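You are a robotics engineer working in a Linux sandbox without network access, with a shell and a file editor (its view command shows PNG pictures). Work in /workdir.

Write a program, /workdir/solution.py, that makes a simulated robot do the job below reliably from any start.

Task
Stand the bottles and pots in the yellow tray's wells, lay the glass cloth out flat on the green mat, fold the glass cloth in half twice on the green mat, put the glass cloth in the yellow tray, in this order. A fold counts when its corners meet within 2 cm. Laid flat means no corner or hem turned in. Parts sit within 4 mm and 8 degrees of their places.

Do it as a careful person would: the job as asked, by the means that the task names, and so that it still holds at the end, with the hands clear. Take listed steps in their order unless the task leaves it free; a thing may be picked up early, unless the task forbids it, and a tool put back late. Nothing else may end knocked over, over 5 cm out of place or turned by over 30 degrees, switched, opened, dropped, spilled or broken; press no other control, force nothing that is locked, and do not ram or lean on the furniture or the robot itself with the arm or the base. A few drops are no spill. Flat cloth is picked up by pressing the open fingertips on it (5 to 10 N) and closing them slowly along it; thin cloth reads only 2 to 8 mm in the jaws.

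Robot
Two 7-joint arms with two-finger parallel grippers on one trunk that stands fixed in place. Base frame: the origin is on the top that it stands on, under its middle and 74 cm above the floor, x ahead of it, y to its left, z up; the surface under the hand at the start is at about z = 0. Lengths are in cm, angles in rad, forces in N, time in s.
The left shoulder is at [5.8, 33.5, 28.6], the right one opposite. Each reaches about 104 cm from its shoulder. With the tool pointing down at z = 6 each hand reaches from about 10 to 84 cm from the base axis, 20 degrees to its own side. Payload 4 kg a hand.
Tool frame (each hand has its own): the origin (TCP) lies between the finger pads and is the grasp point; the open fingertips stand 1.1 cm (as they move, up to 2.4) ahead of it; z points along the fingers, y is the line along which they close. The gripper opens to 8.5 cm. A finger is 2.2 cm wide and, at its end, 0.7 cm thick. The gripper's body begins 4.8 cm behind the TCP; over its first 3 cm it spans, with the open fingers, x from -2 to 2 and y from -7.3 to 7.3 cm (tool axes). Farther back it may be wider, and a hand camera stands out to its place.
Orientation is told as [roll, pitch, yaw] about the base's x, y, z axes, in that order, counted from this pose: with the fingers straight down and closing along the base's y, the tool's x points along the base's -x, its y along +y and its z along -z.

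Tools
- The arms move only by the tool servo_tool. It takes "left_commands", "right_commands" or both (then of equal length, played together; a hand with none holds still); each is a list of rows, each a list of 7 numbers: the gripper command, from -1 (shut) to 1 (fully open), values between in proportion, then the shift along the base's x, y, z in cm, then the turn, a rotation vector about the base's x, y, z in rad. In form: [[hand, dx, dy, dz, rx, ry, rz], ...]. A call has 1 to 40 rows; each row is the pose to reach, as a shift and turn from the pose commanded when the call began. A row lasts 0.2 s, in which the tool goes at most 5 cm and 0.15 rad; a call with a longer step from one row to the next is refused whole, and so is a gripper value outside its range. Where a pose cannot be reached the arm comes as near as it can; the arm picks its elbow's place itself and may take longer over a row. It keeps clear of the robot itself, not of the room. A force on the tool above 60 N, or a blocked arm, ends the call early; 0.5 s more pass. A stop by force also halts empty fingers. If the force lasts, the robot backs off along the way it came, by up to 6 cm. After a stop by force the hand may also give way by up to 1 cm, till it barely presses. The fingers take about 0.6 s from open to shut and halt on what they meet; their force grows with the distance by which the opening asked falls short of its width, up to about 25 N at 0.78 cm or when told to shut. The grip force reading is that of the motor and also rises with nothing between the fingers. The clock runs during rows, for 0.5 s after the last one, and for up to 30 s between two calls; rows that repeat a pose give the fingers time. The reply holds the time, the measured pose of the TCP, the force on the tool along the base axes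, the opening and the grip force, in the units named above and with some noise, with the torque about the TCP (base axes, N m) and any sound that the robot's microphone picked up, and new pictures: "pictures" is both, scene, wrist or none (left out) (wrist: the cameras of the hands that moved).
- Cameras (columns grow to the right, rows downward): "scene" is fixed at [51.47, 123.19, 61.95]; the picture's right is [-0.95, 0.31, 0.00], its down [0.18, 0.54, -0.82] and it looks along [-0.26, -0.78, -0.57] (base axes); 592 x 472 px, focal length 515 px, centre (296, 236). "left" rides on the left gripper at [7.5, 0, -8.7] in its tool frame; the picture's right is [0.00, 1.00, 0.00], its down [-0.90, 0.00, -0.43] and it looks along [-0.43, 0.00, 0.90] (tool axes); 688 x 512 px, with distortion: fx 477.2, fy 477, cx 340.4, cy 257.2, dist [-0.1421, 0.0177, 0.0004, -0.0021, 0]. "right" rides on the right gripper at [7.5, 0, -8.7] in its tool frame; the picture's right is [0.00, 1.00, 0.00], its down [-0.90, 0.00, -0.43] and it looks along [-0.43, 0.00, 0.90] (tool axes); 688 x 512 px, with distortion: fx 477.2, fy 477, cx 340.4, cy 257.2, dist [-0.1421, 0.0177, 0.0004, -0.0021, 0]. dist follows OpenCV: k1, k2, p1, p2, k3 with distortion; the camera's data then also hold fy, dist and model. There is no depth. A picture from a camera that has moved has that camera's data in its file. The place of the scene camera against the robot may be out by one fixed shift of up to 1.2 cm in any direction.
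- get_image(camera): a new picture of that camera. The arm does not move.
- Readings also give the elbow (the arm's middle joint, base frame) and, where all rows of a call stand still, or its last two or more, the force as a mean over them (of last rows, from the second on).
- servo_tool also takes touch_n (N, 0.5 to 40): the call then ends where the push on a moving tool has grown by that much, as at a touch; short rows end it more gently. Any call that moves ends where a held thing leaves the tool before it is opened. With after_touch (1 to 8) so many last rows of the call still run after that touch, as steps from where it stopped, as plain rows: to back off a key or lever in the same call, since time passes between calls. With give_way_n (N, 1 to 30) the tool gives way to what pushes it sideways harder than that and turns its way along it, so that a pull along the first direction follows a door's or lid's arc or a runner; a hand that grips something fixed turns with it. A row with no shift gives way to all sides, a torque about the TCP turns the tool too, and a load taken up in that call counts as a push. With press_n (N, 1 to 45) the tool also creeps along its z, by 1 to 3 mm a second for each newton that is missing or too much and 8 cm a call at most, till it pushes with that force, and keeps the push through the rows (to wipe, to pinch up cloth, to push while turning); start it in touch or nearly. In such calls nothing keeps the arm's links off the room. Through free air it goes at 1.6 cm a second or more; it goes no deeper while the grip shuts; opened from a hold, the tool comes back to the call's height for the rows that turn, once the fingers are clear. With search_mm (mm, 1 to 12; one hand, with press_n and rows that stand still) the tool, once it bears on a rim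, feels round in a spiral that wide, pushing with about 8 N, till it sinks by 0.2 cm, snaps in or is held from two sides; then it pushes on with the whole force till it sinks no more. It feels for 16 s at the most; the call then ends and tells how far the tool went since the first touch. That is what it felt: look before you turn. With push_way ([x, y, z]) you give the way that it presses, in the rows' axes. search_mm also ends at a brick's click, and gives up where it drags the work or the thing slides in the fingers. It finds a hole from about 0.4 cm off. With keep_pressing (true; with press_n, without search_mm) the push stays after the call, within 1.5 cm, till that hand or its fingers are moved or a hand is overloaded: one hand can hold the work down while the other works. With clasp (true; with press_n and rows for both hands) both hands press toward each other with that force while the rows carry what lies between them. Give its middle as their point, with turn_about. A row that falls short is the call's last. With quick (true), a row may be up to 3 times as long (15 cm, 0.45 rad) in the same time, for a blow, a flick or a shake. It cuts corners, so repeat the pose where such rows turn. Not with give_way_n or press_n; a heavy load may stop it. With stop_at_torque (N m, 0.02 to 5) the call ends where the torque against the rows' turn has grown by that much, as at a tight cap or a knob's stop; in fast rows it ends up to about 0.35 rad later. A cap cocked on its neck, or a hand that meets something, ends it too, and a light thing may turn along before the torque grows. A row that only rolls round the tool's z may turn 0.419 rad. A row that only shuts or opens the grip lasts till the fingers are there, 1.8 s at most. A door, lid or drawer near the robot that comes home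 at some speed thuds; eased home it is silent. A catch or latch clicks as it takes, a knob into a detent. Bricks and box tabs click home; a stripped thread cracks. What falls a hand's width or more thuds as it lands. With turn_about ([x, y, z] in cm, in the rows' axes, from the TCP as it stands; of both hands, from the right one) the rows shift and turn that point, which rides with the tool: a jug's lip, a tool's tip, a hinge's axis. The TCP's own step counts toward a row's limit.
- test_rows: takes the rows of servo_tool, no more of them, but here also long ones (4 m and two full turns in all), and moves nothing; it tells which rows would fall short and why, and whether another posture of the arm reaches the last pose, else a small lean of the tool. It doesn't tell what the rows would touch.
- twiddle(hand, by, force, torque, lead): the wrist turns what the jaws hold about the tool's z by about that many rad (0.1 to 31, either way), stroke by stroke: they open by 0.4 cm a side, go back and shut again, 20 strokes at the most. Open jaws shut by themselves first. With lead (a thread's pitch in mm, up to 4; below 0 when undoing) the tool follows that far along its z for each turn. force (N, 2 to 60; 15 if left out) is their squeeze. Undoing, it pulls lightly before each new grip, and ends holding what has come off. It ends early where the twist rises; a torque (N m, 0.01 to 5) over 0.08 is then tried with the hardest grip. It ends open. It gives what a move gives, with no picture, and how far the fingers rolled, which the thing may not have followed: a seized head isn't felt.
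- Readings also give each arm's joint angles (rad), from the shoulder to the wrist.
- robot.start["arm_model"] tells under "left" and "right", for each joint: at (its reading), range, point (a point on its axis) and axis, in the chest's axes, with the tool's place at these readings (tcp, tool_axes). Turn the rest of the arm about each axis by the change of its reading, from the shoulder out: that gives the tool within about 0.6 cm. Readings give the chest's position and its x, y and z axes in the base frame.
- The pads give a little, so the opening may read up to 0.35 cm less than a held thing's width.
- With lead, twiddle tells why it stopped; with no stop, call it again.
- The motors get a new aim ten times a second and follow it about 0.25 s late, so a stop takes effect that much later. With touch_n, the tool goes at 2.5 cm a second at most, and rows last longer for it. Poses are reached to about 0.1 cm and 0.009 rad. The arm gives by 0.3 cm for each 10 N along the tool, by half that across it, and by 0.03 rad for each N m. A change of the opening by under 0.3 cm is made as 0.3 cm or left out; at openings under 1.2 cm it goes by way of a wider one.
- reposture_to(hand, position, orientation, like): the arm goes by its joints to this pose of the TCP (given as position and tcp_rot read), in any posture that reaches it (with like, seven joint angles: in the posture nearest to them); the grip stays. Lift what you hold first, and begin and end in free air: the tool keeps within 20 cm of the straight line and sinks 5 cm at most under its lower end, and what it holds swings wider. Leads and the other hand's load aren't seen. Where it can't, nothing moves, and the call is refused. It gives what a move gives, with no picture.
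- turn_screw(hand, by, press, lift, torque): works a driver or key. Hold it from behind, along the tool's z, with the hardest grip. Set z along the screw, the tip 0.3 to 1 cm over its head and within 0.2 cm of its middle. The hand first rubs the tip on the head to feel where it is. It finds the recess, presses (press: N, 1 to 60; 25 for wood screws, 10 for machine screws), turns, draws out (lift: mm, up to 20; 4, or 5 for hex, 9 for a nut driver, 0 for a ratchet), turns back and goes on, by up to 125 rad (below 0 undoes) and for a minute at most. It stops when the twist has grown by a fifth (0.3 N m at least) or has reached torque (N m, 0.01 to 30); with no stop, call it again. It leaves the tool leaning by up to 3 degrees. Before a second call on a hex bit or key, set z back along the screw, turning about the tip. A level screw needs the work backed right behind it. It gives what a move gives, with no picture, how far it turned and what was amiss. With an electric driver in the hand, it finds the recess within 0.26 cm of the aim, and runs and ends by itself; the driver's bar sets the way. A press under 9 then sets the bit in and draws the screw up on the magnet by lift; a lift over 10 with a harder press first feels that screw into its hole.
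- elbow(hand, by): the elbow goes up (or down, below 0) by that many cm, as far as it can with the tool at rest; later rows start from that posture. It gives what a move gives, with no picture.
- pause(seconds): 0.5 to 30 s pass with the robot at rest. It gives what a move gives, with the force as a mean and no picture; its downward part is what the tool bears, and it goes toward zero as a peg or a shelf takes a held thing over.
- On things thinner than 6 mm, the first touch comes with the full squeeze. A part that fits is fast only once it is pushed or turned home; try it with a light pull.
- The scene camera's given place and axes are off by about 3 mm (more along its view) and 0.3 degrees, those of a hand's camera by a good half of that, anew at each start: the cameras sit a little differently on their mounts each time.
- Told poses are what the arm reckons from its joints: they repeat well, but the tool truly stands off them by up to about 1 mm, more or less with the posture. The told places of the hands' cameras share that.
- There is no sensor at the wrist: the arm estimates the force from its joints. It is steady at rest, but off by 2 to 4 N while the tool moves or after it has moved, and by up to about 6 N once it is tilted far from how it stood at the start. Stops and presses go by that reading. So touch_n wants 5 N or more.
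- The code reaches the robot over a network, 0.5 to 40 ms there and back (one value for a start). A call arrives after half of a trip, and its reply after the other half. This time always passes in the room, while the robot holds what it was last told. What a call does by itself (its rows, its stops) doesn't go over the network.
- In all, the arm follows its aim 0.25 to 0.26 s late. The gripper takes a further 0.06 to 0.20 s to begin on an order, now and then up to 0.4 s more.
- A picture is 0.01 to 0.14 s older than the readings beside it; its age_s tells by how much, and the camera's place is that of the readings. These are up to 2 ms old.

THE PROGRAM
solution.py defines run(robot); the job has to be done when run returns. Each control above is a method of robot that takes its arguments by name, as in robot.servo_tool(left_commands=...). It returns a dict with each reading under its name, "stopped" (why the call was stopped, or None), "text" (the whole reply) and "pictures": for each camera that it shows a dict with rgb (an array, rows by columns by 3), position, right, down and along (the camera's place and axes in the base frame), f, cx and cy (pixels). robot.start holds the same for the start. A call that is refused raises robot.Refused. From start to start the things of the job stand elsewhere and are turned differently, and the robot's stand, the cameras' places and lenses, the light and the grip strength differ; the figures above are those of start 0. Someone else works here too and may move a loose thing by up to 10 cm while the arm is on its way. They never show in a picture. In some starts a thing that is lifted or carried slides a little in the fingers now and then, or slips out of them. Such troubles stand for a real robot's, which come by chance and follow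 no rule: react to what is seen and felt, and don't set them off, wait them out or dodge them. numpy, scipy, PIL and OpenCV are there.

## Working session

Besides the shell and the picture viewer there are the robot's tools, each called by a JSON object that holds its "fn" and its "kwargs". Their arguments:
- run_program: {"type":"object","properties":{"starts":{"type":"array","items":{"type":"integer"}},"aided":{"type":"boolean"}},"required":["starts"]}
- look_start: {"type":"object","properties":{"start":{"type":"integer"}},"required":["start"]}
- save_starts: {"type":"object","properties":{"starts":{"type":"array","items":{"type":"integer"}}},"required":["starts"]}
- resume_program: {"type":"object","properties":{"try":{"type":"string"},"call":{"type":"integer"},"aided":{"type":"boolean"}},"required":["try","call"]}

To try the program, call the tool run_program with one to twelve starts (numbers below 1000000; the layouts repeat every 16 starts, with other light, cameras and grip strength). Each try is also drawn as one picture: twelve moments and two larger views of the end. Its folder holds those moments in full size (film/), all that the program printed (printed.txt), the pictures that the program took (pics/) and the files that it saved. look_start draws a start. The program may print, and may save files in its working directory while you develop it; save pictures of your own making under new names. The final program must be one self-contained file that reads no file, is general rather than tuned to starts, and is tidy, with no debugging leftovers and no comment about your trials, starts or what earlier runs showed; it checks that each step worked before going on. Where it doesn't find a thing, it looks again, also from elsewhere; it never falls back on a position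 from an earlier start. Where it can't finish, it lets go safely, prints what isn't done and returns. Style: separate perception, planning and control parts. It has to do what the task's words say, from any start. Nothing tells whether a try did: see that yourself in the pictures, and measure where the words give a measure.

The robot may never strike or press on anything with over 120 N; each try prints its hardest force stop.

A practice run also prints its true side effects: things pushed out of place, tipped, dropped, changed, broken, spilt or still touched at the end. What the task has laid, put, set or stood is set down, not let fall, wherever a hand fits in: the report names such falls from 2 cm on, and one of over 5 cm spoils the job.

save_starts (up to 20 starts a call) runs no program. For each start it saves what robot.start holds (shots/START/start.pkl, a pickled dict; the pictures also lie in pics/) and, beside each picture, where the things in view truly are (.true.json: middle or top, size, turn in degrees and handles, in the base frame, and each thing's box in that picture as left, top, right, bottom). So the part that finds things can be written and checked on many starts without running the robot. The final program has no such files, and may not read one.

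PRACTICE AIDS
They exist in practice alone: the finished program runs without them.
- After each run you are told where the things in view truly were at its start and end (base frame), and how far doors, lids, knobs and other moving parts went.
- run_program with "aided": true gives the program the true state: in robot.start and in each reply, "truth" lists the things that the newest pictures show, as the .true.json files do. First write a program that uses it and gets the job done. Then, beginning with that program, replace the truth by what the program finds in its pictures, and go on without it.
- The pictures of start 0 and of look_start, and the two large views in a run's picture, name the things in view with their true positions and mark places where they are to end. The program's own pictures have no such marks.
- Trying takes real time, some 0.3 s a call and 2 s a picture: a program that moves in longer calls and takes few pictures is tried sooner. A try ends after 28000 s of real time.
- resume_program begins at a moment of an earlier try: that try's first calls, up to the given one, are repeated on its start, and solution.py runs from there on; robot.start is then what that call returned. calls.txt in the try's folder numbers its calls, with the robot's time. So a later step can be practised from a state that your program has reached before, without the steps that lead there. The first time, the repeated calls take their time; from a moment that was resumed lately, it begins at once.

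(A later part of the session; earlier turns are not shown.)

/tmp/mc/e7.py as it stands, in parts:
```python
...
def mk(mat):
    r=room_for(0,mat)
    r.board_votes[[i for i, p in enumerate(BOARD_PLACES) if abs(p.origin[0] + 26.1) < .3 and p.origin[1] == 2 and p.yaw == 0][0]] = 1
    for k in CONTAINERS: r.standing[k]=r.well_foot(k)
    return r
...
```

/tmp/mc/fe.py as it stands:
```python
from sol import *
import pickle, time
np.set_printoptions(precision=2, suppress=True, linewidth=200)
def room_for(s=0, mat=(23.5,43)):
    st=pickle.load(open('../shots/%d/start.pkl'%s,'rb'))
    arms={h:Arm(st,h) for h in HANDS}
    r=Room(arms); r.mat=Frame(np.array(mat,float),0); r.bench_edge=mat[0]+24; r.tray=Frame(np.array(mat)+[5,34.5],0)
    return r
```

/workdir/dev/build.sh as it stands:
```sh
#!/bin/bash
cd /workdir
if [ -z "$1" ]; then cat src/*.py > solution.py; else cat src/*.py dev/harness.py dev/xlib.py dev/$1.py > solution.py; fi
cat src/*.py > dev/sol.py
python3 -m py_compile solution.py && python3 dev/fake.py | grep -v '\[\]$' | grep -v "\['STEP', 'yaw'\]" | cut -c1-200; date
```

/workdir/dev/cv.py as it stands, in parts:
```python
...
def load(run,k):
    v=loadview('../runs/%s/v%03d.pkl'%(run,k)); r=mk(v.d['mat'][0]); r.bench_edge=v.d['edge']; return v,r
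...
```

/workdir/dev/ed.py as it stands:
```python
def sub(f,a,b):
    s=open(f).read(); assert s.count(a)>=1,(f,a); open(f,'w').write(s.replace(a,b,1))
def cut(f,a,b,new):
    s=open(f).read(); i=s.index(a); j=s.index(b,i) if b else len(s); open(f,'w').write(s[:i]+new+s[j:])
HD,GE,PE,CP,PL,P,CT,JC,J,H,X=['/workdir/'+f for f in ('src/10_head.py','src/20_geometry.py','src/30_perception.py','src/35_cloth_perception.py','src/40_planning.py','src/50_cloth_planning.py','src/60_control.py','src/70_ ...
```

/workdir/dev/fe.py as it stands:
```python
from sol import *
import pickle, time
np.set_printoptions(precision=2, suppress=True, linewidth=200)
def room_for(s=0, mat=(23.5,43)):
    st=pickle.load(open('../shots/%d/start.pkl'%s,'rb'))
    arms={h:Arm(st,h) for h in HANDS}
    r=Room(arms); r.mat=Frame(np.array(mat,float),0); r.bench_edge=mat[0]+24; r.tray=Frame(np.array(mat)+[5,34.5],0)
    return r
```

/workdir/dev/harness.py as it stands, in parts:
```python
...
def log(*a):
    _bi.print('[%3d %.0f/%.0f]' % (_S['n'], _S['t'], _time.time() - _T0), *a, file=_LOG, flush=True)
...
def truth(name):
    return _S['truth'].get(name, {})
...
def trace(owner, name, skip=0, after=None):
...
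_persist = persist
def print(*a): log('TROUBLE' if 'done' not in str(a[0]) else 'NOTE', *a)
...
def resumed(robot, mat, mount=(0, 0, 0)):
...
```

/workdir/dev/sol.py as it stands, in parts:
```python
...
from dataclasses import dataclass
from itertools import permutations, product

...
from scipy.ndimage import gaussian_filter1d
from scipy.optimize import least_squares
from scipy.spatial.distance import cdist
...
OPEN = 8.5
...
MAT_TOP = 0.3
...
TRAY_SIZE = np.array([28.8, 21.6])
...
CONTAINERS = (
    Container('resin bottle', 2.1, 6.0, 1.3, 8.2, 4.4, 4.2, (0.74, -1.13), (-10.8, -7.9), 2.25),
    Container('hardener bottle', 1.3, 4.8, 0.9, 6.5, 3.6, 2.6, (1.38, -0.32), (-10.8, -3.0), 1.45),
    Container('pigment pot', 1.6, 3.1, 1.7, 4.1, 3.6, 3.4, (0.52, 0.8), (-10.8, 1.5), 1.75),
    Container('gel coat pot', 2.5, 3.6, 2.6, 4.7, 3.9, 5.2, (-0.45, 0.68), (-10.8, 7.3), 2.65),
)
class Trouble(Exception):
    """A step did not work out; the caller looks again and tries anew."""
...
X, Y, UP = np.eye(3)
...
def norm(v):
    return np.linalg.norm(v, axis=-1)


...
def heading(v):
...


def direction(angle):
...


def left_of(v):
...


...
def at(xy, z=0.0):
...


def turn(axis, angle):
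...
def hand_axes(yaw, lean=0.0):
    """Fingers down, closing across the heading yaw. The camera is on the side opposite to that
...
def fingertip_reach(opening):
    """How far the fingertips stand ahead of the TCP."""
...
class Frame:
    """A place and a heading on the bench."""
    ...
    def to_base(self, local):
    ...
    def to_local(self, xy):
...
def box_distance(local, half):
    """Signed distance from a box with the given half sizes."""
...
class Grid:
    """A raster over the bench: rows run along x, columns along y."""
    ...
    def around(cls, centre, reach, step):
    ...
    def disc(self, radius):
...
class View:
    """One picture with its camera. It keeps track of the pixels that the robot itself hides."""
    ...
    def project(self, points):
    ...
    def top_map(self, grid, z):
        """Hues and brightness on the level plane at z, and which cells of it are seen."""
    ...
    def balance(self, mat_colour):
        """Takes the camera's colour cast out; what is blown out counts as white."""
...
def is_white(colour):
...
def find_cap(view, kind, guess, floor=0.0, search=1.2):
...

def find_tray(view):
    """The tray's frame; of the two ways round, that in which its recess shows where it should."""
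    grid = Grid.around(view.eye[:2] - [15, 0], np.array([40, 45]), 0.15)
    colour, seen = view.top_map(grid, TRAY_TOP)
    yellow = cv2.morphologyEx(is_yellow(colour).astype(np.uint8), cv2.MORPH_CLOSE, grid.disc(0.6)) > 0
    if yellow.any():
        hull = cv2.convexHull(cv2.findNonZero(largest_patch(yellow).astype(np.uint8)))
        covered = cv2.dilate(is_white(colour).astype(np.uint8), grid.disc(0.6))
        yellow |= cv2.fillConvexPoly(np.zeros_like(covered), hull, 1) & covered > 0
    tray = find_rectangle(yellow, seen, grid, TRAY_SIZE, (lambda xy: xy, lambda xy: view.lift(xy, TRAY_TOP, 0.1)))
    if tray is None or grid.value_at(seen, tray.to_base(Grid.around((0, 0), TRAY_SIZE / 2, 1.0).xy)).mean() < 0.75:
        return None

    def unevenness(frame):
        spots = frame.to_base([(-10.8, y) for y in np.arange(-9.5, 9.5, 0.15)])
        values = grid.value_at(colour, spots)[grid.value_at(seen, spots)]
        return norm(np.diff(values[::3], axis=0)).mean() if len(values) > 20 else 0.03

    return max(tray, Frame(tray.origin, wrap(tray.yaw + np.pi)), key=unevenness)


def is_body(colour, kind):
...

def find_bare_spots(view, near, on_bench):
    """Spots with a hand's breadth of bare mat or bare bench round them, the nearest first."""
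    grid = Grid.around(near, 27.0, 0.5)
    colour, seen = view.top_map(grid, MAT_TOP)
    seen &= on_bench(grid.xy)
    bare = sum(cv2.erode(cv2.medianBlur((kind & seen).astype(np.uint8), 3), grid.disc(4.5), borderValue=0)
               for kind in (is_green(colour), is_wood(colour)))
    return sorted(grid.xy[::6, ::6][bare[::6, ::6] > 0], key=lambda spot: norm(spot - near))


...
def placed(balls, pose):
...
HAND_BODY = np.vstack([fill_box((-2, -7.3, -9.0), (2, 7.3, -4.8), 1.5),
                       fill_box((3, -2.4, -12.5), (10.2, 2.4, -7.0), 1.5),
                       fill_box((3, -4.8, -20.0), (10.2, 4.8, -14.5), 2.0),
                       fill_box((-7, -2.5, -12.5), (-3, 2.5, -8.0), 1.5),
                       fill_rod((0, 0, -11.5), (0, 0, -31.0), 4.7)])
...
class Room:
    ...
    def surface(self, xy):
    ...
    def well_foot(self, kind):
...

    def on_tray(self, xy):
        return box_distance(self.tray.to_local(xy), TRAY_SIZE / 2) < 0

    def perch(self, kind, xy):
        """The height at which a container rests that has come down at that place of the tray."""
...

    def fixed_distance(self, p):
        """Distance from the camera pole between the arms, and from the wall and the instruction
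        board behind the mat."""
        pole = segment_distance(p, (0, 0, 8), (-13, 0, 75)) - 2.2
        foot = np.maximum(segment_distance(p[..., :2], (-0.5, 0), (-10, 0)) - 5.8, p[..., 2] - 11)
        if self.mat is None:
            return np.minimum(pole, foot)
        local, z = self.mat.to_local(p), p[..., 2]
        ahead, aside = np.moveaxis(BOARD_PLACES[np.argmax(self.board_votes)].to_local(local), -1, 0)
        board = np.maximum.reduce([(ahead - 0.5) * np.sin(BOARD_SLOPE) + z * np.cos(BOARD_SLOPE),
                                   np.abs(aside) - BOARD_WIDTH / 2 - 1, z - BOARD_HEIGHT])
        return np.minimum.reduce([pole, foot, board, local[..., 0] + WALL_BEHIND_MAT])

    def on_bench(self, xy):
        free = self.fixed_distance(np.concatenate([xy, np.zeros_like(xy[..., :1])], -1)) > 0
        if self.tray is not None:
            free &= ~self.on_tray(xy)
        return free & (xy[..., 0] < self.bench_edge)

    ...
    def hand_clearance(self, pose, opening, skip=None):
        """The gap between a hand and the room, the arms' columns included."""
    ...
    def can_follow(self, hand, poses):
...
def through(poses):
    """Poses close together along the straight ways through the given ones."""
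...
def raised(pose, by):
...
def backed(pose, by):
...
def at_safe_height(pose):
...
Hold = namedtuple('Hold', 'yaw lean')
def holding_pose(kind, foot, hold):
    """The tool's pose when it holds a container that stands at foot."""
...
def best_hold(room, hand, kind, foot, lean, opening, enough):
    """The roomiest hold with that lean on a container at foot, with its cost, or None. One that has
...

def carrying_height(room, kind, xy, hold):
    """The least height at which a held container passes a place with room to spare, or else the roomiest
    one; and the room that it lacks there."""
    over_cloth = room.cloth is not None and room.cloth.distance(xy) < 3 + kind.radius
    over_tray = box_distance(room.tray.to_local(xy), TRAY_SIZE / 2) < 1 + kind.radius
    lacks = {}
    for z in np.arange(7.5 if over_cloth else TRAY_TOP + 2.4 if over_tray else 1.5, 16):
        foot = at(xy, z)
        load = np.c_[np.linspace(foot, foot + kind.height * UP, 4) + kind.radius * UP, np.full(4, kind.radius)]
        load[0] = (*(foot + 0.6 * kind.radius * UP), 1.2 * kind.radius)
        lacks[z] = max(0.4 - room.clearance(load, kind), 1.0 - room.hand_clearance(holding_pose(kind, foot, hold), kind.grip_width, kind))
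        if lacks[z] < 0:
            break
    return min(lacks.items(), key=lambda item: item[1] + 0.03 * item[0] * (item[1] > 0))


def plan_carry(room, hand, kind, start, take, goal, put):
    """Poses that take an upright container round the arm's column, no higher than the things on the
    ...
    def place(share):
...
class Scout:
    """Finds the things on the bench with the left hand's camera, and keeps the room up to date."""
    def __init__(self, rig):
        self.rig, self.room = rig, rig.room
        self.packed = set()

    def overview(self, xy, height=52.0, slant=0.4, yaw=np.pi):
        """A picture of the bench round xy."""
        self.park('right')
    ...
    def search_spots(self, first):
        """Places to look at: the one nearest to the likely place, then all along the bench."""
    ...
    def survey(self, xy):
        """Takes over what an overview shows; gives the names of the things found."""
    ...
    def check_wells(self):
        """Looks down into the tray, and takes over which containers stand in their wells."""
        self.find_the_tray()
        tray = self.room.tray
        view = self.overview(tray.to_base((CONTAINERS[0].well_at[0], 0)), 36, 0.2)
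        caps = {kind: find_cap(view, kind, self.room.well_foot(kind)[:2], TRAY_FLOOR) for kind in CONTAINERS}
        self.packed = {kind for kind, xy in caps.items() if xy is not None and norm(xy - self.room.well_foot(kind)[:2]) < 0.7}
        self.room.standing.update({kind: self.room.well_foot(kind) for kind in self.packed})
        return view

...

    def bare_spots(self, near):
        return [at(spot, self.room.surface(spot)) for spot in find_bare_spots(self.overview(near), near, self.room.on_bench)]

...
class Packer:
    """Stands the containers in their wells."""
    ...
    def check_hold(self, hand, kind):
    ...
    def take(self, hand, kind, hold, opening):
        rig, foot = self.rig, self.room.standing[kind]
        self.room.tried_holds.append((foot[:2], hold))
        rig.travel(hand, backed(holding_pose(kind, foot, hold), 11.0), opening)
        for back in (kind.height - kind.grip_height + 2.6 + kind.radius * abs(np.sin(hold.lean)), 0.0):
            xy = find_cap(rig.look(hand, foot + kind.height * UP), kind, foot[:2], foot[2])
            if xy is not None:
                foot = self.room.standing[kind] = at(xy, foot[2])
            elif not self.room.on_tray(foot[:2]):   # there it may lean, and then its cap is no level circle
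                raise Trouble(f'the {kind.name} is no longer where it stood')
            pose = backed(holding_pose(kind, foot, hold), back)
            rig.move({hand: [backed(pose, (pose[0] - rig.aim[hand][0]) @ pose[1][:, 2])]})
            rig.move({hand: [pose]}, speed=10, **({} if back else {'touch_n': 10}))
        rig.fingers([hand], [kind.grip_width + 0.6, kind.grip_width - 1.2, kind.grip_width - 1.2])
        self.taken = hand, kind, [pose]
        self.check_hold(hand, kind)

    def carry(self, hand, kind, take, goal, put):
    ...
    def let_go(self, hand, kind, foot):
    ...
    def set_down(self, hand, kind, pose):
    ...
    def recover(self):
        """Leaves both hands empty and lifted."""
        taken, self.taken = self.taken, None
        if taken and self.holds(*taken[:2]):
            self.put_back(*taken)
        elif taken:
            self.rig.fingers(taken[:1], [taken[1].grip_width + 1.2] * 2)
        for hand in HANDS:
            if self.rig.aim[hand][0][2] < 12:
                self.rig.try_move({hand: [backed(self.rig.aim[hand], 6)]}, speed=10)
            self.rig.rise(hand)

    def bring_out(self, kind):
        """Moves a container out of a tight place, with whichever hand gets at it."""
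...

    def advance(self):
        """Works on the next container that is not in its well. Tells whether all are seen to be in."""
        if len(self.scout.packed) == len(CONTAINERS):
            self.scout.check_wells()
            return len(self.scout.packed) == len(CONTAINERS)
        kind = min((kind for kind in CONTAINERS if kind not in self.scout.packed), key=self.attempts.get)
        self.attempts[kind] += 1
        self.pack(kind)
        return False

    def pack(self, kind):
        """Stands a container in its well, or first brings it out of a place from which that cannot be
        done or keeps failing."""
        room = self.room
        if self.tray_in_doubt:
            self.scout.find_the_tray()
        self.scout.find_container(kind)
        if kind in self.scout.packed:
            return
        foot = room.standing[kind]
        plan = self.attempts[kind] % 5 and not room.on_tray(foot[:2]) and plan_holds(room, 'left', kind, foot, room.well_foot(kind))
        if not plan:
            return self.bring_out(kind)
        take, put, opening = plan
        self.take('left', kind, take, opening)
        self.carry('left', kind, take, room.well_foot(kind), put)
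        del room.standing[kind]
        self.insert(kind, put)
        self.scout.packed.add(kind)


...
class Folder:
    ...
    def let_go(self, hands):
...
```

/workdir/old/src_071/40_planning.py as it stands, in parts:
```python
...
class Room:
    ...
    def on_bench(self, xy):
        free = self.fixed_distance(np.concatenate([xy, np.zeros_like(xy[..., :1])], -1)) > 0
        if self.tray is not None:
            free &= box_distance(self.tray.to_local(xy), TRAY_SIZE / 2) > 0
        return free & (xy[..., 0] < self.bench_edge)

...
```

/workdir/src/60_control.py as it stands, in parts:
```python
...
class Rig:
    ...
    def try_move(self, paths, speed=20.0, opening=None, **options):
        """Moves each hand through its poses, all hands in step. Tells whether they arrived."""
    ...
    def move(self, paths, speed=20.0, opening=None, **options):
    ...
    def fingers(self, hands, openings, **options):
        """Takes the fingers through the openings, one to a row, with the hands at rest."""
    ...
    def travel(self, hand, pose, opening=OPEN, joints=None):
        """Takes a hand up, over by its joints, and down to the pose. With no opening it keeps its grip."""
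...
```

```bash
cd /workdir; cp old/src_071/{10_head,30_perception,40_planning,70_job_containers}.py src/; cd dev; cat > /tmp/p.py <<'E'
from ed import *
sub(HD, 'from scipy.optimize import least_squares', 'from scipy.optimize import least_squares, minimize')
sub(PE, '''def find_tray(view):''', '''def is_seated(view, kind, foot):
    """Whether a level cap shows over that foot, with nothing white beside it as of a leaning one."""
    centre = find_cap(view, kind, foot[:2], foot[2])
    if centre is None or norm(centre - foot[:2]) > 0.7:
        return False
    grid = Grid.around(centre, kind.cap_radius + 1.1, 0.05)
    beside = np.abs(norm(grid.xy - centre) - kind.cap_radius - 0.8) < 0.3
    return is_white(view.top_map(grid, foot[2] + kind.height)[0])[beside].mean() < 0.1


def find_tray(view):''')
sub(PE, '''def find_bare_spots(view, near, on_bench):''', '''def find_body(view, kind, ground):
    """The place of a lone spot of a container's colour, or None."""
    grid = Grid.around(view.eye[:2] - [18, 0], np.array([34, 42]), 0.2)
    colour, seen = view.top_map(grid, 2.5)
    body = (is_body(colour, kind) & seen).astype(np.float32)
    near, far = (cv2.filter2D(body, -1, grid.disc(radius) / grid.disc(radius).sum()) for radius in (1.2 * kind.radius, 9.0))
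    score = (near - 2 * far) * ground(grid.xy)
    return grid.xy[np.unravel_index(np.argmax(score), score.shape)] if score.max() > 0.15 else None


# How a container lies: the middle of its foot, the heading that its cap points to, and its angle to the vertical.
Lie = namedtuple('Lie', 'foot way tilt')


def tipped(way, tilt):
    return turn(at(left_of(direction(way))), tilt)


class Silhouette:
    """Compares a container in some pose with the picture round a place."""

    def __init__(self, view, kind, place):
        self.view, self.kind = view, kind
        self.pixels_per_cm = view.focal[0] / norm(place - view.eye)
        middle, reach = view.project(place), 9 * self.pixels_per_cm
        self.low, high = (np.clip(middle + by, 0, view.clear.shape[::-1]).astype(int) for by in (-reach, reach))
        colour, seen = (image[self.low[1]:high[1], self.low[0]:high[0]] for image in (view.colour, view.clear))
        label_or_other = np.where(is_white(colour), 0.3, -0.6)
        self.votes = {'body': np.where(is_body(colour, kind), 1.0, label_or_other) * seen,
                      'cap': np.where(is_white(colour), 1.0, -1.0) * seen}

    def likeness(self, lie):
        """About 1 for a good match, 0 or less for none."""
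        kind, axes, angles = self.kind, tipped(lie.way, lie.tilt), np.arange(16) * np.pi / 8
        neck = max(kind.shoulder, kind.height - 1.3)
        rings = {'body': [(kind.radius, 0), (kind.radius, kind.shoulder), (0.9 * kind.cap_radius, neck)],
                 'cap': [(kind.cap_radius, neck), (kind.cap_radius, kind.height)]}
        cap_is_nearer = (self.view.eye - lie.foot) @ axes[:, 2] > neck
        covered, total = np.zeros(self.votes['cap'].shape, bool), 0.0
        for part in ('cap', 'body') if cap_is_nearer else ('body', 'cap'):
            points = np.vstack([np.c_[radius * direction(angles).T, np.full(16, z)] for radius, z in rings[part]])
            outline = cv2.convexHull((8 * (self.view.project(lie.foot + points @ axes.T) - self.low)).astype(np.int32))
            drawn = cv2.fillConvexPoly(np.zeros(covered.shape, np.uint8), outline, 1, shift=3) > 0
            total += self.votes[part][drawn & ~covered].sum()
            covered |= drawn
        return total / (2 * kind.radius * kind.height * self.pixels_per_cm ** 2)


def find_lie(views, kind, xy):
    """How a container lies near xy, from views from two sides, or None."""
    silhouettes = [Silhouette(view, kind, at(xy, 2.5)) for view in views]
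    if not all(silhouette.votes['cap'].size for silhouette in silhouettes):
        return None

    def lie_of(v):
        way, tilt = heading(v[3:]), norm(v[3:]) / 3
        return Lie(v[:3] - tipped(way, tilt)[:, 2] * kind.shoulder / 2, way, tilt)

    def misfit(v):
        return -np.mean([silhouette.likeness(lie_of(v)) for silhouette in silhouettes])

    def refined(v, step):
        return minimize(misfit, v, method='Nelder-Mead', options={'initial_simplex': v + step * np.eye(6, 5), 'maxfev': 150})

    guesses = [np.r_[xy, z, 3 * tilt * direction(way)] for z in (2, 4) for tilt in (0.2, 0.9, 1.57) for way in np.arange(8) * np.pi / 4]
    best = min((refined(guess, 1.0) for guess in sorted(guesses, key=misfit)[:5]), key=lambda fit: fit.fun)
    best = refined(refined(best.x, 0.7).x, 0.3)
    return lie_of(best.x) if best.fun < -0.4 else None


def find_bare_spots(view, near, on_bench):''')
E
PYTHONPATH=.:$PYTHONPATH python3 /tmp/p.py; ./build.sh; cat > ld.py <<'E'
from fe import *
import pickle,glob,re
def ld(f):
    d=pickle.load(open(f,'rb'))
    v=View(dict(rgb=cv2.imdecode(d['rgb'],1),right=d['axes'][0],down=d['axes'][1],along=d['axes'][2],position=d['eye'],f=d['focal'][0],fy=d['focal'][1],cx=d['centre'][0],cy=d['centre'][1],dist=d['dist']))
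    v.clear=cv2.imdecode(d['clear'],0); v.balance(d['mat_colour']); return v,d
E
cat > /tmp/q.py <<'E'
from ld import *
from e7 import mk
for run,kind,rng,mat in (('070_start56',CONTAINERS[0],range(36,60),(23.5,33)),('071_start64',CONTAINERS[3],range(28,40),(23.5,43))):
    r=mk(mat); r.tray=None; got=[]
    for k in rng:
        v,d=ld('../runs/%s/v%03d.pkl'%(run,k))
        if v.eye[2]<30: continue
        xy=find_body(v,kind,r.on_bench); t=d['truth'][kind.name]
        print(k,v.eye,xy,t['centre'],t['tilt'],t['yaw'])
        if xy is not None and norm(xy-t['centre'][:2])<4: got.append((v,xy,t))
    for (a,xy,t),(b,_,t2) in list(zip(got,got[1:]))[:6]:
        if norm(a.eye-b.eye)<8 or t['centre']!=t2['centre']: continue
        t0=time.time(); lie=find_lie([a,b],kind,xy)
        print(lie and (lie.foot+tipped(lie.way,lie.tilt)[:,2]*kind.height/2, round(np.degrees(lie.way)), round(np.degrees(lie.tilt)), [round(Silhouette(v,kind,at(xy,2.5)).likeness(lie),2) for v in (a,b)]), t['centre'], t['yaw'], '%.1fs'%(time.time()-t0))
E
PYTHONPATH=.:$PYTHONPATH python3 /tmp/q.py
```

```text
unused: ['find_body', 'find_lie', 'is_seated']
37 [25.4  60.93 51.98] [28.   34.33] [30.6, 34.3, 2.4] 90 88.0
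41 [43.43 32.82 51.96] [32.63 34.02] [30.6, 34.3, 2.4] 90 88.0
43 [43.42 32.9  51.95] [32.82 33.9 ] [30.6, 34.3, 2.4] 90 88.0
44 [50.47 44.97 51.96] [33.07 34.17] [30.6, 34.3, 2.4] 90 88.0
46 [43.44 32.86 52.03] [32.64 34.06] [30.6, 34.3, 2.4] 90 88.0
48 [43.51 32.92 51.9 ] [32.91 34.12] [30.6, 34.3, 2.4] 90 88.0
51 [43.38 32.86 51.94] [31.98 33.66] [30.1, 34.7, 2.4] 90 63.0
54 [43.47 32.89 52.04] [32.07 33.49] [30.2, 34.9, 2.4] 90 58.0
56 [43.48 32.79 51.88] [32.08 33.59] [30.2, 34.9, 2.4] 90 58.0
57 [50.46 45.02 51.94] [32.26 33.62] [30.2, 34.9, 2.4] 90 58.0
59 [43.45 32.95 52.05] [32.05 33.55] [30.2, 34.9, 2.4] 90 58.0
None [30.6, 34.3, 2.4] 88.0 2.1s
(array([32.08, 34.24,  2.86]), 119, 9, [np.float64(0.42), np.float64(0.48)]) [30.6, 34.3, 2.4] 88.0 2.1s
(array([32.05, 34.24,  2.82]), 118, 9, [np.float64(0.48), np.float64(0.41)]) [30.6, 34.3, 2.4] 88.0 1.1s
29 [35.34  8.92 51.89] [ 40.14 -25.28] [19.1, 84.6, 3.8] 49 -45.0
30 [31.23 17.02 51.94] [ 35.63 -10.78] [19.1, 84.6, 3.8] 49 -45.0
31 [25.21  0.92 51.92] [-15.79  -0.48] [19.1, 84.6, 3.8] 49 -45.0
32 [48.25 -2.08 51.95] [ 45.85 -37.68] [19.1, 84.6, 3.8] 49 -45.0
33 [43.21 43.01 51.96] None [19.1, 84.6, 3.8] 49 -45.0
34 [25.18 70.97 51.92] [16.58 84.97] [19.1, 84.6, 3.8] 49 -45.0
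35 [40.28 74.92 51.92] None [19.1, 84.6, 3.8] 49 -45.0
36 [32.22 80.99 51.96] None [19.1, 84.6, 3.8] 49 -45.0
37 [41.6  84.92 51.87] None [19.1, 84.6, 3.8] 49 -45.0
38 [35.17  8.94 51.94] [ 40.17 -24.86] [19.1, 84.6, 3.8] 49 -45.0
39 [31.21 16.99 51.94] [-15.79  -4.01] [19.1, 84.6, 3.8] 49 -45.0
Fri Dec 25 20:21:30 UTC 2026
```

```bash
cd /workdir/dev; cat > /tmp/q.py <<'E'
from ld import *
rows=[]
for run,kind,ks in (('070_start56',CONTAINERS[0],(37,41,44,57)),('071_start64',CONTAINERS[3],(34,35,36,37))):
    top=[];bot=[]
    for k in ks:
        v,d=ld('../runs/%s/v%03d.pkl'%(run,k)); c=v.project(np.array(d['truth'][kind.name]['centre'])).astype(int)
        m=np.dstack([is_body(v.colour,kind),is_white(v.colour),v.clear==0]).astype(np.uint8)*255
        cr=lambda im: cv2.resize(cv2.getRectSubPix(im,(120,120),(float(c[0]),float(c[1]))),None,fx=2.6,fy=2.6,interpolation=cv2.INTER_NEAREST)
        top.append(cr(v.rgb)); bot.append(cr(m))
    rows+= [np.hstack(top),np.hstack(bot)]
cv2.imwrite('/tmp/m.png',np.vstack(rows)[...,::-1])
E
PYTHONPATH=.:$PYTHONPATH python3 /tmp/q.py
```

```text
(no output)
```

View /tmp/m.png

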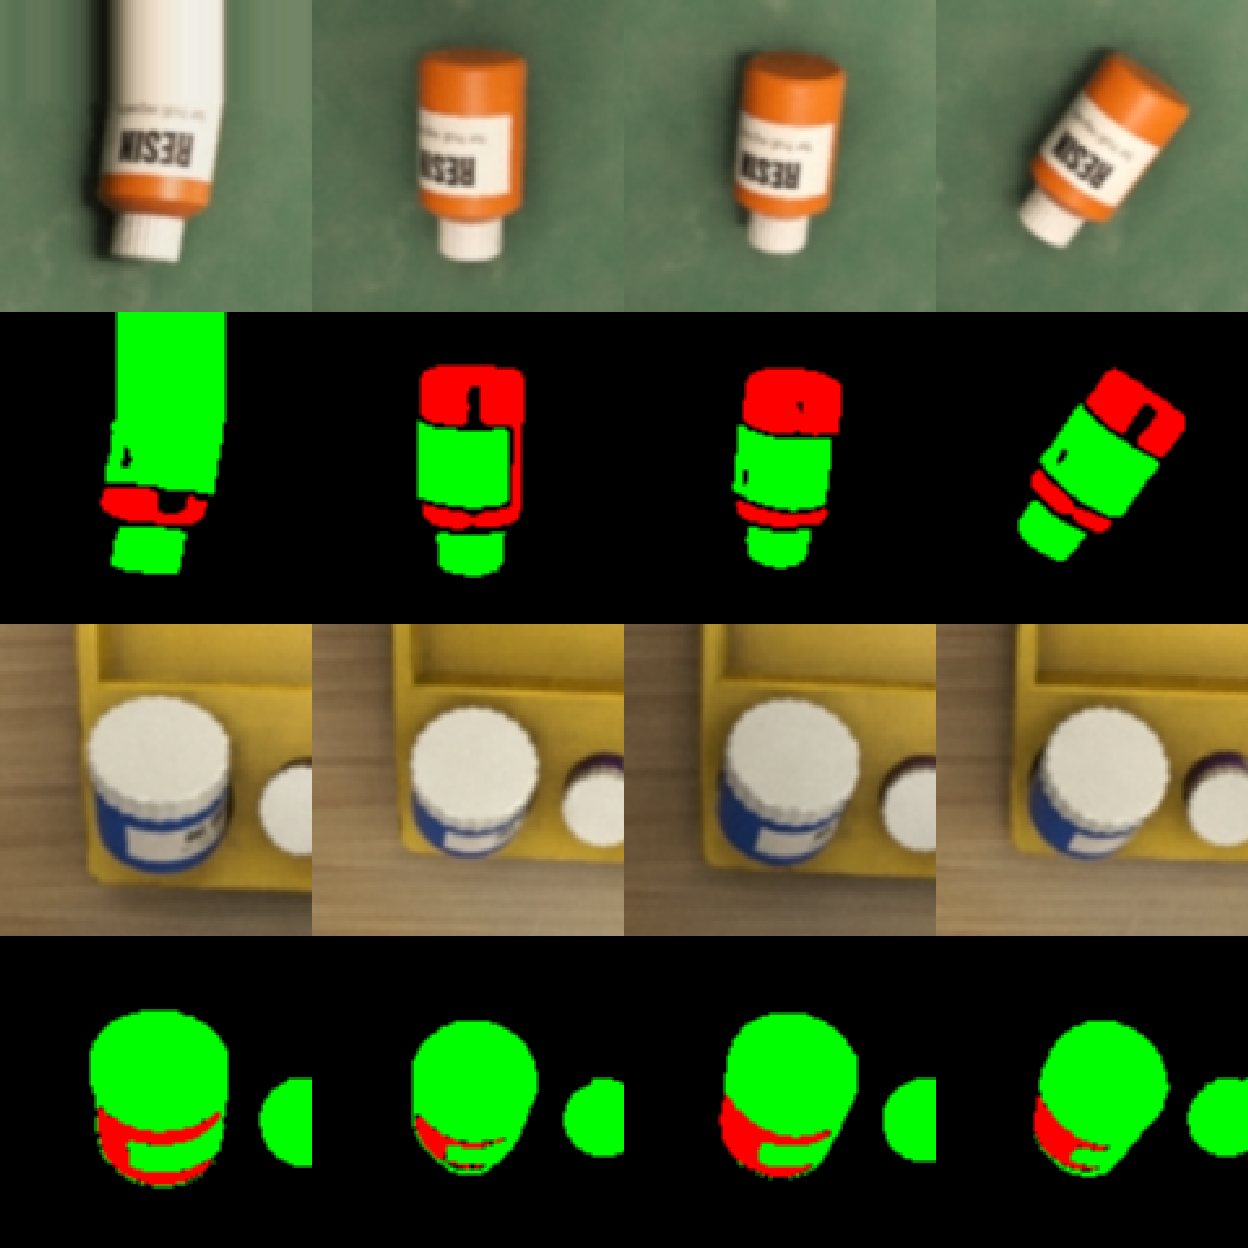

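```bash
cd /workdir/dev; cat > /tmp/p.py <<'E'
from ed import *
sub(PE, "np.where(is_white(colour), 0.3, -0.6)", "np.where(is_white(colour), 0.6, -0.6)")
sub(PE, '''    guesses = [np.r_[xy, z, 3 * tilt * direction(way)] for z in (2, 4) for tilt in (0.2, 0.9, 1.57) for way in np.arange(8) * np.pi / 4]
''', '''    guesses = [np.r_[xy + by * direction(way), z, 3 * tilt * direction(way)]
               for by, z, tilt, way in product((-1.5, 0, 2), (2, 4), (0.2, 0.9, 1.57), np.arange(12) * np.pi / 6)]
''')
sub(PE, "if score.max() > 0.15 else None", "if score.max() > 0.05 else None")
sub(PL, '''    def fixed_distance(self, p):''', '''    def on_tray(self, xy):
        return box_distance(self.tray.to_local(xy), TRAY_SIZE / 2) < 0

    def fixed_distance(self, p):''')
sub(PL, '''            free &= box_distance(self.tray.to_local(xy), TRAY_SIZE / 2) > 0''', '''            free &= ~self.on_tray(xy)''')
sub(PL, '''def carrying_height(room, kind, xy, hold):''', '''def fallen_pose(kind, lie, hold):
    """The tool's pose on a fallen container that comes to that hold once the container is upright."""
    (position, axes), tip = holding_pose(kind, np.zeros(3), hold), tipped(lie.way, lie.tilt)
    return lie.foot + tip @ position, tip @ axes


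def righting_way(room, kind, lie, hold):
    """Poses that lift a fallen container and turn it upright, and the place on the bench under it then."""
    pose = fallen_pose(kind, lie, hold)
    xy = (lie.foot + kind.grip_height * tipped(lie.way, lie.tilt)[:, 2])[:2]
    upright = holding_pose(kind, at(xy, carrying_height(room, kind, xy, hold)[0] + 1), hold)
    return [pose, (at(pose[0], max(pose[0][2], upright[0][2])), pose[1]), upright], at(xy, room.surface(xy))


def plan_righting(room, kind, lie):
    """The holds, each with its opening, by which the left hand can set a fallen container upright; the roomiest first."""
    found = []
    for yaw, lean, spare in product((lie.way, lie.way + np.pi), np.arange(-0.8, 1.0, 0.1), (3.0, 1.8, 1.0)):
        hold, opening = Hold(yaw, lean), min(OPEN, kind.grip_width + spare)
        pose = fallen_pose(kind, lie, hold)
        body = placed(HAND_BODY, pose)
        gap = min((body[:, 2] - body[:, 3]).min() - MAT_TOP, *(room.hand_clearance(backed(pose, by), opening) for by in (0, 2, 5, 11)))
        if gap > -0.2:
            found.append((3 * max(0, 0.8 - gap) + 0.3 * (3 - spare) + lean ** 2 + 1 + pose[1][2, 2], hold, opening))
    for _, hold, opening in sorted(found):
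        way = righting_way(room, kind, lie, hold)[0]
        if room.can_follow('left', through([at_safe_height(backed(way[0], 11)), backed(way[0], 11)] + way)):
            yield hold, opening


def carrying_height(room, kind, xy, hold):''')
sub(JC, '''        self.packed = set()

''', '''        self.packed = set()
        self.last_seen = {}

''')
cut(JC, '''        caps = {kind: find_cap(''', '''    def bare_spots(''', '''        self.packed = {kind for kind in CONTAINERS if is_seated(view, kind, self.room.well_foot(kind))}
        self.room.standing.update({kind: self.room.well_foot(kind) for kind in self.packed})

    def places_for(self, kind):
        """Forgets where a container stood, and gives the places at which to look for it."""
        self.last_seen[kind] = self.room.standing.pop(kind, self.last_seen.get(kind, self.room.mat.to_base((-10, -34))))[:2]
        return self.search_spots(self.last_seen[kind])

    def find_container(self, kind):
        """Tells whether it is seen standing on the bench."""
        return any(kind.name in self.survey(spot) for spot in self.places_for(kind))

    def find_fallen(self, kind):
        """How a container lies, leans or stands that has slipped from the fingers."""
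        room, spots = self.room, self.places_for(kind)
        for spot in [self.last_seen[kind]] + spots:
            with suppress(Trouble):
                xy = find_body(self.overview(spot, 46, 0.25), kind,
                               lambda p: (room.on_bench(p) | room.on_tray(p)) & (norm(p - spot) < 20))
                lie = xy is not None and find_lie([self.overview(xy, 36, 0.4, np.pi + by) for by in (-1.2, 1.2)], kind, xy)
                if lie:
                    return lie
        raise Trouble(f'the {kind.name} is not to be seen')

''')
sub(JC, '''        rig.fingers([hand], [kind.grip_width + 0.6, kind.grip_width - 1.2, kind.grip_width - 1.2])
        self.taken = hand, kind, [pose]
        self.check_hold(hand, kind)
''', '''        self.grip(hand, kind, pose)

    def grip(self, hand, kind, pose):
        self.rig.fingers([hand], [kind.grip_width + 0.6, kind.grip_width - 1.2, kind.grip_width - 1.2])
        self.taken = hand, kind, [pose]
        self.check_hold(hand, kind)
''')
sub(JC, '''        elif taken:
            self.rig.fingers(taken[:1], [taken[1].grip_width + 1.2] * 2)
''', '''        elif taken:
            hand, kind, _ = taken
            self.room.standing[kind] = at(self.rig.aim[hand][0])
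            self.rig.fingers([hand], [kind.grip_width + 1.2] * 2)
''')
sub(JC, '''    def advance(self):
        """Works on the next container''', '''    def set_upright(self, kind, lie):
        """Takes a fallen container across its axis, turns it upright and stands it on a bare spot."""
        rig, room = self.rig, self.room
        spots = self.scout.bare_spots(lie.foot[:2])
        spots = [spot for spot in spots if 24 < norm(spot[:2] - rig.arms['left'].base) < 60 and norm(spot - lie.foot) > 8]
        for (take, opening), spot in ((choice, spot) for choice in plan_righting(room, kind, lie) for spot in spots[:3]):
            way, foot = righting_way(room, kind, lie, take)
            put = best_hold(room, 'left', kind, spot, take.lean, kind.grip_width + 1.2, 2.0)
            if put and plan_carry(room, 'left', kind, foot, take, spot, put[1]):
                rig.travel('left', backed(way[0], 11), opening)
                rig.move({'left': [backed(way[0], 4)]})
                rig.try_move({'left': way[:1]}, speed=10, touch_n=8)
                self.grip('left', kind, way[0])
                self.taken[2].extend(way[1:])
                rig.move({'left': way[1:]}, speed=10)
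                room.standing[kind] = foot
                self.carry('left', kind, take, spot, put[1])
                return self.set_down('left', kind, holding_pose(kind, spot, put[1]))
        raise Trouble(f'no room to set the {kind.name} upright')

    def retrieve(self, kind):
        """Deals with a container that is not found standing on the bench, or that the hand keeps missing."""
        self.scout.check_wells()
        if kind in self.scout.packed:
            return
        lie = self.scout.find_fallen(kind)
        if lie.tilt > 0.3:
            return self.set_upright(kind, lie)
        self.room.standing[kind] = lie.foot
        if self.room.on_tray(lie.foot):
            self.bring_out(kind)

    def advance(self):
        """Works on the next container''')
sub(JC, '''        self.scout.find_container(kind)
        plan =''', '''        if self.attempts[kind] % 4 == 3 or not self.scout.find_container(kind):
            return self.retrieve(kind)
        plan =''')
E
PYTHONPATH=.:$PYTHONPATH python3 /tmp/p.py; ./build.sh; cat > /tmp/q.py <<'E'
from ld import *
from e7 import mk
for run,kind,rng,mat in (('070_start56',CONTAINERS[0],range(36,60),(23.5,33)),('071_start64',CONTAINERS[3],range(33,38),(23.5,43))):
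    r=mk(mat); got=[]; r.standing.pop(kind)
    if kind is CONTAINERS[3]:
        r.tray=Frame(np.array([28.83, 76.85]), -0.045); r.standing={k:r.well_foot(k) for k in CONTAINERS[:3]}
    for k in rng:
        v,d=ld('../runs/%s/v%03d.pkl'%(run,k))
        if v.eye[2]<30: continue
        t=d['truth'][kind.name]
        xy=find_body(v,kind,lambda p:(r.on_bench(p)|r.on_tray(p))&(norm(p-t['centre'][:2])<20))
        if xy is not None and norm(xy-t['centre'][:2])<4: got.append((v,xy,t))
        else: print(k,xy)
    for (a,xy,t),(b,_,t2) in list(zip(got,got[1:]))[:9]:
        if norm(a.eye-b.eye)<8 or t['centre']!=t2['centre']: continue
        t0=time.time(); lie=find_lie([a,b],kind,xy)
        print(lie and (lie.foot+tipped(lie.way,lie.tilt)[:,2]*kind.height/2, round(np.degrees(lie.way)), round(np.degrees(lie.tilt)), [round(Silhouette(v,kind,at(xy,2.5)).likeness(lie),2) for v in (a,b)]), t['centre'], t['yaw'], '%.1fs'%(time.time()-t0))
        if lie:
            t0=time.time(); print('   ',next(plan_righting(r,kind,lie),None),'%.1fs'%(time.time()-t0))
E
PYTHONPATH=.:$PYTHONPATH python3 /tmp/q.py
```

```text
None [30.6, 34.3, 2.4] 88.0 1.1s
(array([30.36, 34.21,  1.9 ]), 179, 92, [np.float64(0.58), np.float64(0.6)]) [30.6, 34.3, 2.4] 88.0 1.2s
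    None 0.5s
(array([30.48, 34.23,  1.95]), 179, 81, [np.float64(0.59), np.float64(0.59)]) [30.6, 34.3, 2.4] 88.0 1.2s
    None 0.5s
(array([30.17, 34.86,  2.22]), 146, 82, [np.float64(0.57), np.float64(0.56)]) [30.2, 34.9, 2.4] 58.0 1.1s
    None 0.7s
33 None
35 [14.68 85.72]
37 [15.2  86.92]
(array([18.71, 84.54,  3.4 ]), -15, 54, [np.float64(1.34), np.float64(1.2)]) [19.1, 84.6, 3.8] -45.0 1.1s
    (Hold(yaw=np.float64(-0.2693174961209024), lean=np.float64(-0.30000000000000016)), 6.2) 0.6s
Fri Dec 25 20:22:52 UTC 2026
```

```bash
cd /workdir/dev; cat > /tmp/p.py <<'E'
from ed import *
sub(PL, '''def carrying_height(room, kind, xy, hold):''', '''def plan_turning(room, kind, lie):
    """Poses that turn a lying container on the spot so that it can then be set upright, or None."""
    middle = lie.foot + kind.shoulder / 2 * tipped(lie.way, lie.tilt)[:, 2]
    for by, yaw in product((1.2, -1.2, 2.2, -2.2), (lie.way, lie.way + np.pi)):
        take, put = [(middle + (fingertip_reach(kind.grip_width) - 1.0) * UP, hand_axes(yaw + angle)) for angle in (0, by)]
        way = [take, raised(take, 1.0), raised(put, 1.0), put]
        turned = Lie(middle + turn(UP, by) @ (lie.foot - middle), lie.way + by, lie.tilt)
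        if (min(room.hand_clearance(pose, kind.grip_width + 2) for pose in through(way)) > 0.3
                and room.can_follow('left', through([at_safe_height(take)] + way)) and any(plan_righting(room, kind, turned))):
            return way
    return None


def carrying_height(room, kind, xy, hold):''')
cut(JC, '''    def set_upright(self, kind, lie):''', '''    def advance(self):
        """Works on the next container''', '''    def handle_fallen(self, kind, way, opening):
        """Grips a fallen container at the first pose, and takes it through the others."""
        rig = self.rig
        rig.travel('left', backed(way[0], 11), opening)
        rig.move({'left': [backed(way[0], 4)]})
        rig.try_move({'left': way[:1]}, speed=10, touch_n=8)
        self.grip('left', kind, way[0])
        self.taken[2].extend(way[1:])
        rig.move({'left': way[1:]}, speed=10)

    def set_upright(self, kind, lie):
        """Turns a fallen container upright and stands it on a bare spot. Tells whether there was room for that."""
        room, base = self.room, self.rig.arms['left'].base
        spots = [spot for spot in self.scout.bare_spots(lie.foot[:2]) if 24 < norm(spot[:2] - base) < 60]
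        for take, opening in islice(plan_righting(room, kind, lie), 6):
            way, foot = righting_way(room, kind, lie, take)
            for spot in spots[:9:3]:
                put = best_hold(room, 'left', kind, spot, take.lean, kind.grip_width + 1.2, 2.0)
                if put and plan_carry(room, 'left', kind, foot, take, spot, put[1]):
                    self.handle_fallen(kind, way, opening)
                    room.standing[kind] = foot
                    self.carry('left', kind, take, spot, put[1])
                    self.set_down('left', kind, holding_pose(kind, spot, put[1]))
                    return True
        return False

    def retrieve(self, kind):
        """Deals with a container that is not found standing on the bench, or that the hand keeps missing."""
        self.scout.check_wells()
        for _ in range(0 if kind in self.scout.packed else 2):
            lie = self.scout.find_fallen(kind)
            if lie.tilt < 0.3:
                self.room.standing[kind] = lie.foot
                return self.bring_out(kind) if self.room.on_tray(lie.foot) else None
            self.scout.last_seen[kind] = lie.foot
            if self.set_upright(kind, lie):
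                return
            way = plan_turning(self.room, kind, lie)
            if way is None:
                raise Trouble(f'no room to set the {kind.name} upright')
            self.handle_fallen(kind, way, kind.grip_width + 2)
            self.let_go('left', kind, lie.foot)

''')
sub(HD, 'from itertools import permutations, product', 'from itertools import islice, permutations, product')
E
PYTHONPATH=.:$PYTHONPATH python3 /tmp/p.py
cat > t_perch.py <<'E'
def _lie(a, r): return r and ('centre', r.foot + tipped(r.way, r.tilt)[:, 2] * a[1].height / 2, truth(a[1].name))
def run(robot):
    try:
        if START == 64:
            scout = resumed(robot, (23.48, 42.95), (-0.03, 0.14, 0.12)); lost = CONTAINERS[3]
            scout.room.tray = Frame(np.array([28.83, 76.85]), -0.045); where = [18., 84, 0]
        else:
            scout = resumed(robot, (23.5, 33), (0, 0.1, 0)); lost = CONTAINERS[0]
            scout.room.tray = Frame(np.array([29, 68.7]), -0.035); where = [32., 26.5, 0]
        scout.packed = set(CONTAINERS) - {lost}
        for k in scout.packed: scout.room.standing[k] = scout.room.well_foot(k)
        scout.room.standing[lost] = np.array(where)
        trace(globals(), 'find_lie', 1, _lie); trace(globals(), 'find_body', 9); trace(globals(), 'plan_turning', 9)
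        trace(Packer, 'set_down', 1, lambda a, r: truth(a[2].name))
        trace(Packer, 'handle_fallen', 1, lambda a, r: a[0].rig.opening('left'))
        trace(Packer, 'set_upright', 1)
        packer = Packer(scout); packer.attempts[lost] = 2
        if START == 56:
            packer.recover()
            _cw = Scout.check_wells
            def cw(self):
                _cw(self); self.packed |= set(CONTAINERS) - {lost}
            Scout.check_wells = cw
        log(_persist(packer.advance, packer.recover, 3))
    except Exception: log(_tb.format_exc())
E
./build.sh t_perch; sed -n 95,104p ../runs/070_start56/calls.txt
```

```text
unused: ['aimed', 'begin', 'both', 'do_cloth', 'drag', 'filmed', 'fold2_watch', 'level_axes', 'pinch_corner', 'press_corner', 'rel', 'scene', 'shake', 'side_camera', 'slerp', 'swivel', 'tips_at', 'var
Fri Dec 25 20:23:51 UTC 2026
95 208.7 s get_image
96 209.6 s servo_tool
97 210.9 s servo_tool
98 210.9 s get_image
99 211.9 s servo_tool
100 213.7 s servo_tool
101 215.4 s servo_tool
102 216.2 s servo_tool
103 218.1 s servo_tool
104 218.2 s get_image
```

{"fn": "resume_program", "kwargs": {"try": "071_start64", "call": 140, "aided": true}}

```text
start 64: the program ran to its end; ended at 402 s after 59 calls; force stops 0; side effects: none; picture: runs/073_start64/film.png
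truly, at the start (base frame, cm): resin bottle middle [4.3, 13.6, 4.1], turned 131.0 degrees; hardener bottle middle [0.7, 56.9, 3.3], turned 13.0 degrees; pigment pot middle [11.6, 15.8, 2.1], turned -127.0 degrees; gel coat pot middle [5.5, 73.2, 2.4], turned -13.0 degrees; glass cloth middle [31.0, 5.8, 2.0], its own corners [[25.6, 0.7, 0.9], [28.2, 13.8, 0.1], [24.0, 10.5, 3.4], [41.3, -0.9, 0.1]], 27% lying open; green mat top [23.5, 43.0, 0.3], turned -90.0 degrees; yellow tray top [32.1, 77.5, 0.4], turned -90.0 degrees; shackle pack middle [28.5, -15.0, 0.8], turned 5.0 degrees; brown mailer right inner wall middle [32.0, -26.6, 0.2], turned to 0.0 degrees (shut 90.0, open 0.0)
truly, at the end (base frame, cm): resin bottle middle [17.8, 69.5, 4.5], turned -139.0 degrees; hardener bottle middle [18.0, 74.4, 3.7], turned 73.0 degrees; pigment pot middle [18.1, 79.0, 2.5], turned -22.0 degrees; gel coat pot middle [18.4, 84.8, 2.8], turned 161.0 degrees; glass cloth middle [31.0, 5.8, 2.0], its own corners [[25.6, 0.7, 0.9], [28.2, 13.8, 0.1], [24.0, 10.5, 3.4], [41.3, -0.9, 0.1]], 27% lying open; green mat top [23.5, 43.0, 0.3], turned -90.0 degrees; yellow tray top [32.5, 76.7, 0.4], turned -93.0 degrees; yellow tray middle [28.9, 76.9, 1.2], turned 87.0 degrees; brown mailer front wall middle [40.5, -46.0, 0.2], turned to 0.0 degrees (shut 90.0, open 0.0); brown mailer middle [32.0, -46.0, 0.2], turned 90.0 degrees; brown mailer right front ear middle [40.4, -34.6, 0.2], turned to -0.0 degrees (shut 90.0, open 0.0); brown mailer left front ear middle [40.4, -57.4, 0.2], turned to -0.0 degrees (shut 90.0, open 0.0); brown mailer right outer wall middle [32.0, -33.5, 0.2], turned to -0.0 degrees (shut 90.0, open 0.0); brown mailer back wall middle [23.4, -46.0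, 0.2], turned to -0.0 degrees (shut 90.0, open 0.0); brown mailer left outer wall middle [32.0, -58.5, 0.2], turned to -0.0 degrees (shut 90.0, open 0.0); brown mailer right wall top middle [32.0, -30.0, 0.2], turned to 0.0 degrees (shut 90.0, open 0.0)
truly, parts that move: brown mailer right inner wall turns from 90 (shut) to 0 (open) degrees: 0 at the start, 0 to 0 on the way, 0 at the end; brown mailer front wall turns from 90 (shut) to 0 (open) degrees: 0 at the start, 0 to 0 on the way, 0 at the end; brown mailer right front ear turns from 90 (shut) to 0 (open) degrees: -0 at the start, -0 to -0 on the way, -0 at the end; brown mailer left front ear turns from 90 (shut) to 0 (open) degrees: -0 at the start, -0 to -0 on the way, -0 at the end; brown mailer right outer wall turns from 90 (shut) to 0 (open) degrees: -0 at the start, -0 to -0 on the way, -0 at the end; brown mailer back wall turns from 90 (shut) to 0 (open) degrees: -0 at the start, -0 to -0 on the way, -0 at the end; brown mailer left outer wall turns from 90 (shut) to 0 (open) degrees: -0 at the start, -0 to -0 on the way, -0 at the end; brown mailer right wall top turns from 90 (shut) to 0 (open) degrees: 0 at the start, 0 to 0 on the way, 0 at the end
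```

```bash
cd /workdir; cut -c1-330 runs/073_start64/log.txt
```

```text
[  0 292/0] BEGUN
[  4 297/8] find_tray () -> F([28.77 77.15] -0.048) 
[  6 304/14] check_wells () -> None (3, [([17.8, 69.6, 4.5], 0), ([18.1, 74.5, 3.7], 0), ([18.2, 79.0, 2.5], 0), ([19.1, 84.6, 3.8], 49)])
[  8 307/17] find_body () -> [16.47 85.42] 
[ 14 316/28] find_lie (gel coat pot, [16.47 85.42]) -> ([17.07 84.97  2.5 ], -0.25, 0.93) ('centre', array([18.9, 84.5,  3.9]), {'name': 'gel coat pot', 'centre': [19.1, 84.6, 3.8], 'size': [5.2, 5.2, 4.7], 'yaw': -45.0, 'tilt': 49, 'foot_top_z': [-0.2, 7.9]})
[ 25 345/52] handle_fallen (gel coat pot, (([20.28 84.14  6.19], arr), ([20.28 84.14 10.66], arr), ([19.14 84.43 10.66], arr)), 8.20) -> None 5.21
[ 29 357/66]   . servo_tool stopped in row 8 (left hand): the force on the tool changed by as much as was asked; the comman  [8.93, 85.15, 5.13] [38.01, -45.01, 29.98]
[ 31 360/68] set_down (left, gel coat pot, ([ 9.03 85.18  4.86], arr)) -> None {'name': 'gel coat pot', 'centre': [8.0, 84.9, 2.4], 'size': [5.2, 5.2, 4.7], 'yaw': 175.0, 'tilt': 0, 'foot_top_z': [0.0, 4.7]}
[ 31 360/68] set_upright (gel coat pot, ([17.07 84.97  2.5 ], -0.25, 0.93)) -> True 
[ 35 366/75] find_tray () -> F([28.76 77.02] -0.047) 
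[ 35 366/76] plan_holds (left, gel coat pot, [ 7.84 84.98  0.  ], [18.32 84.82  0.4 ]) -> ((4.67, 0.00), (4.40, 0.00), 8.20) 
[ 45 380/93] take (left, gel coat pot, (4.67, 0.00), 8.20) -> None (5.16, array([ 7.79, 84.69,  4.65]), [([7.9, 84.9, 2.4], 0)])
[ 52 389/103] insert (gel coat pot, (4.40, 0.00)) -> None (6.43, array([18.3 , 84.65, 11.79]), [([18.4, 84.8, 2.8], 0)])
[ 57 396/112] find_tray () -> F([28.76 77.12] -0.049) 
[ 59 402/119] check_wells () -> None (4, [([17.8, 69.5, 4.5], 0), ([18.0, 74.4, 3.7], 0), ([18.1, 79.0, 2.5], 0), ([18.4, 84.8, 2.8], 0)])
[ 59 402/119] True
```

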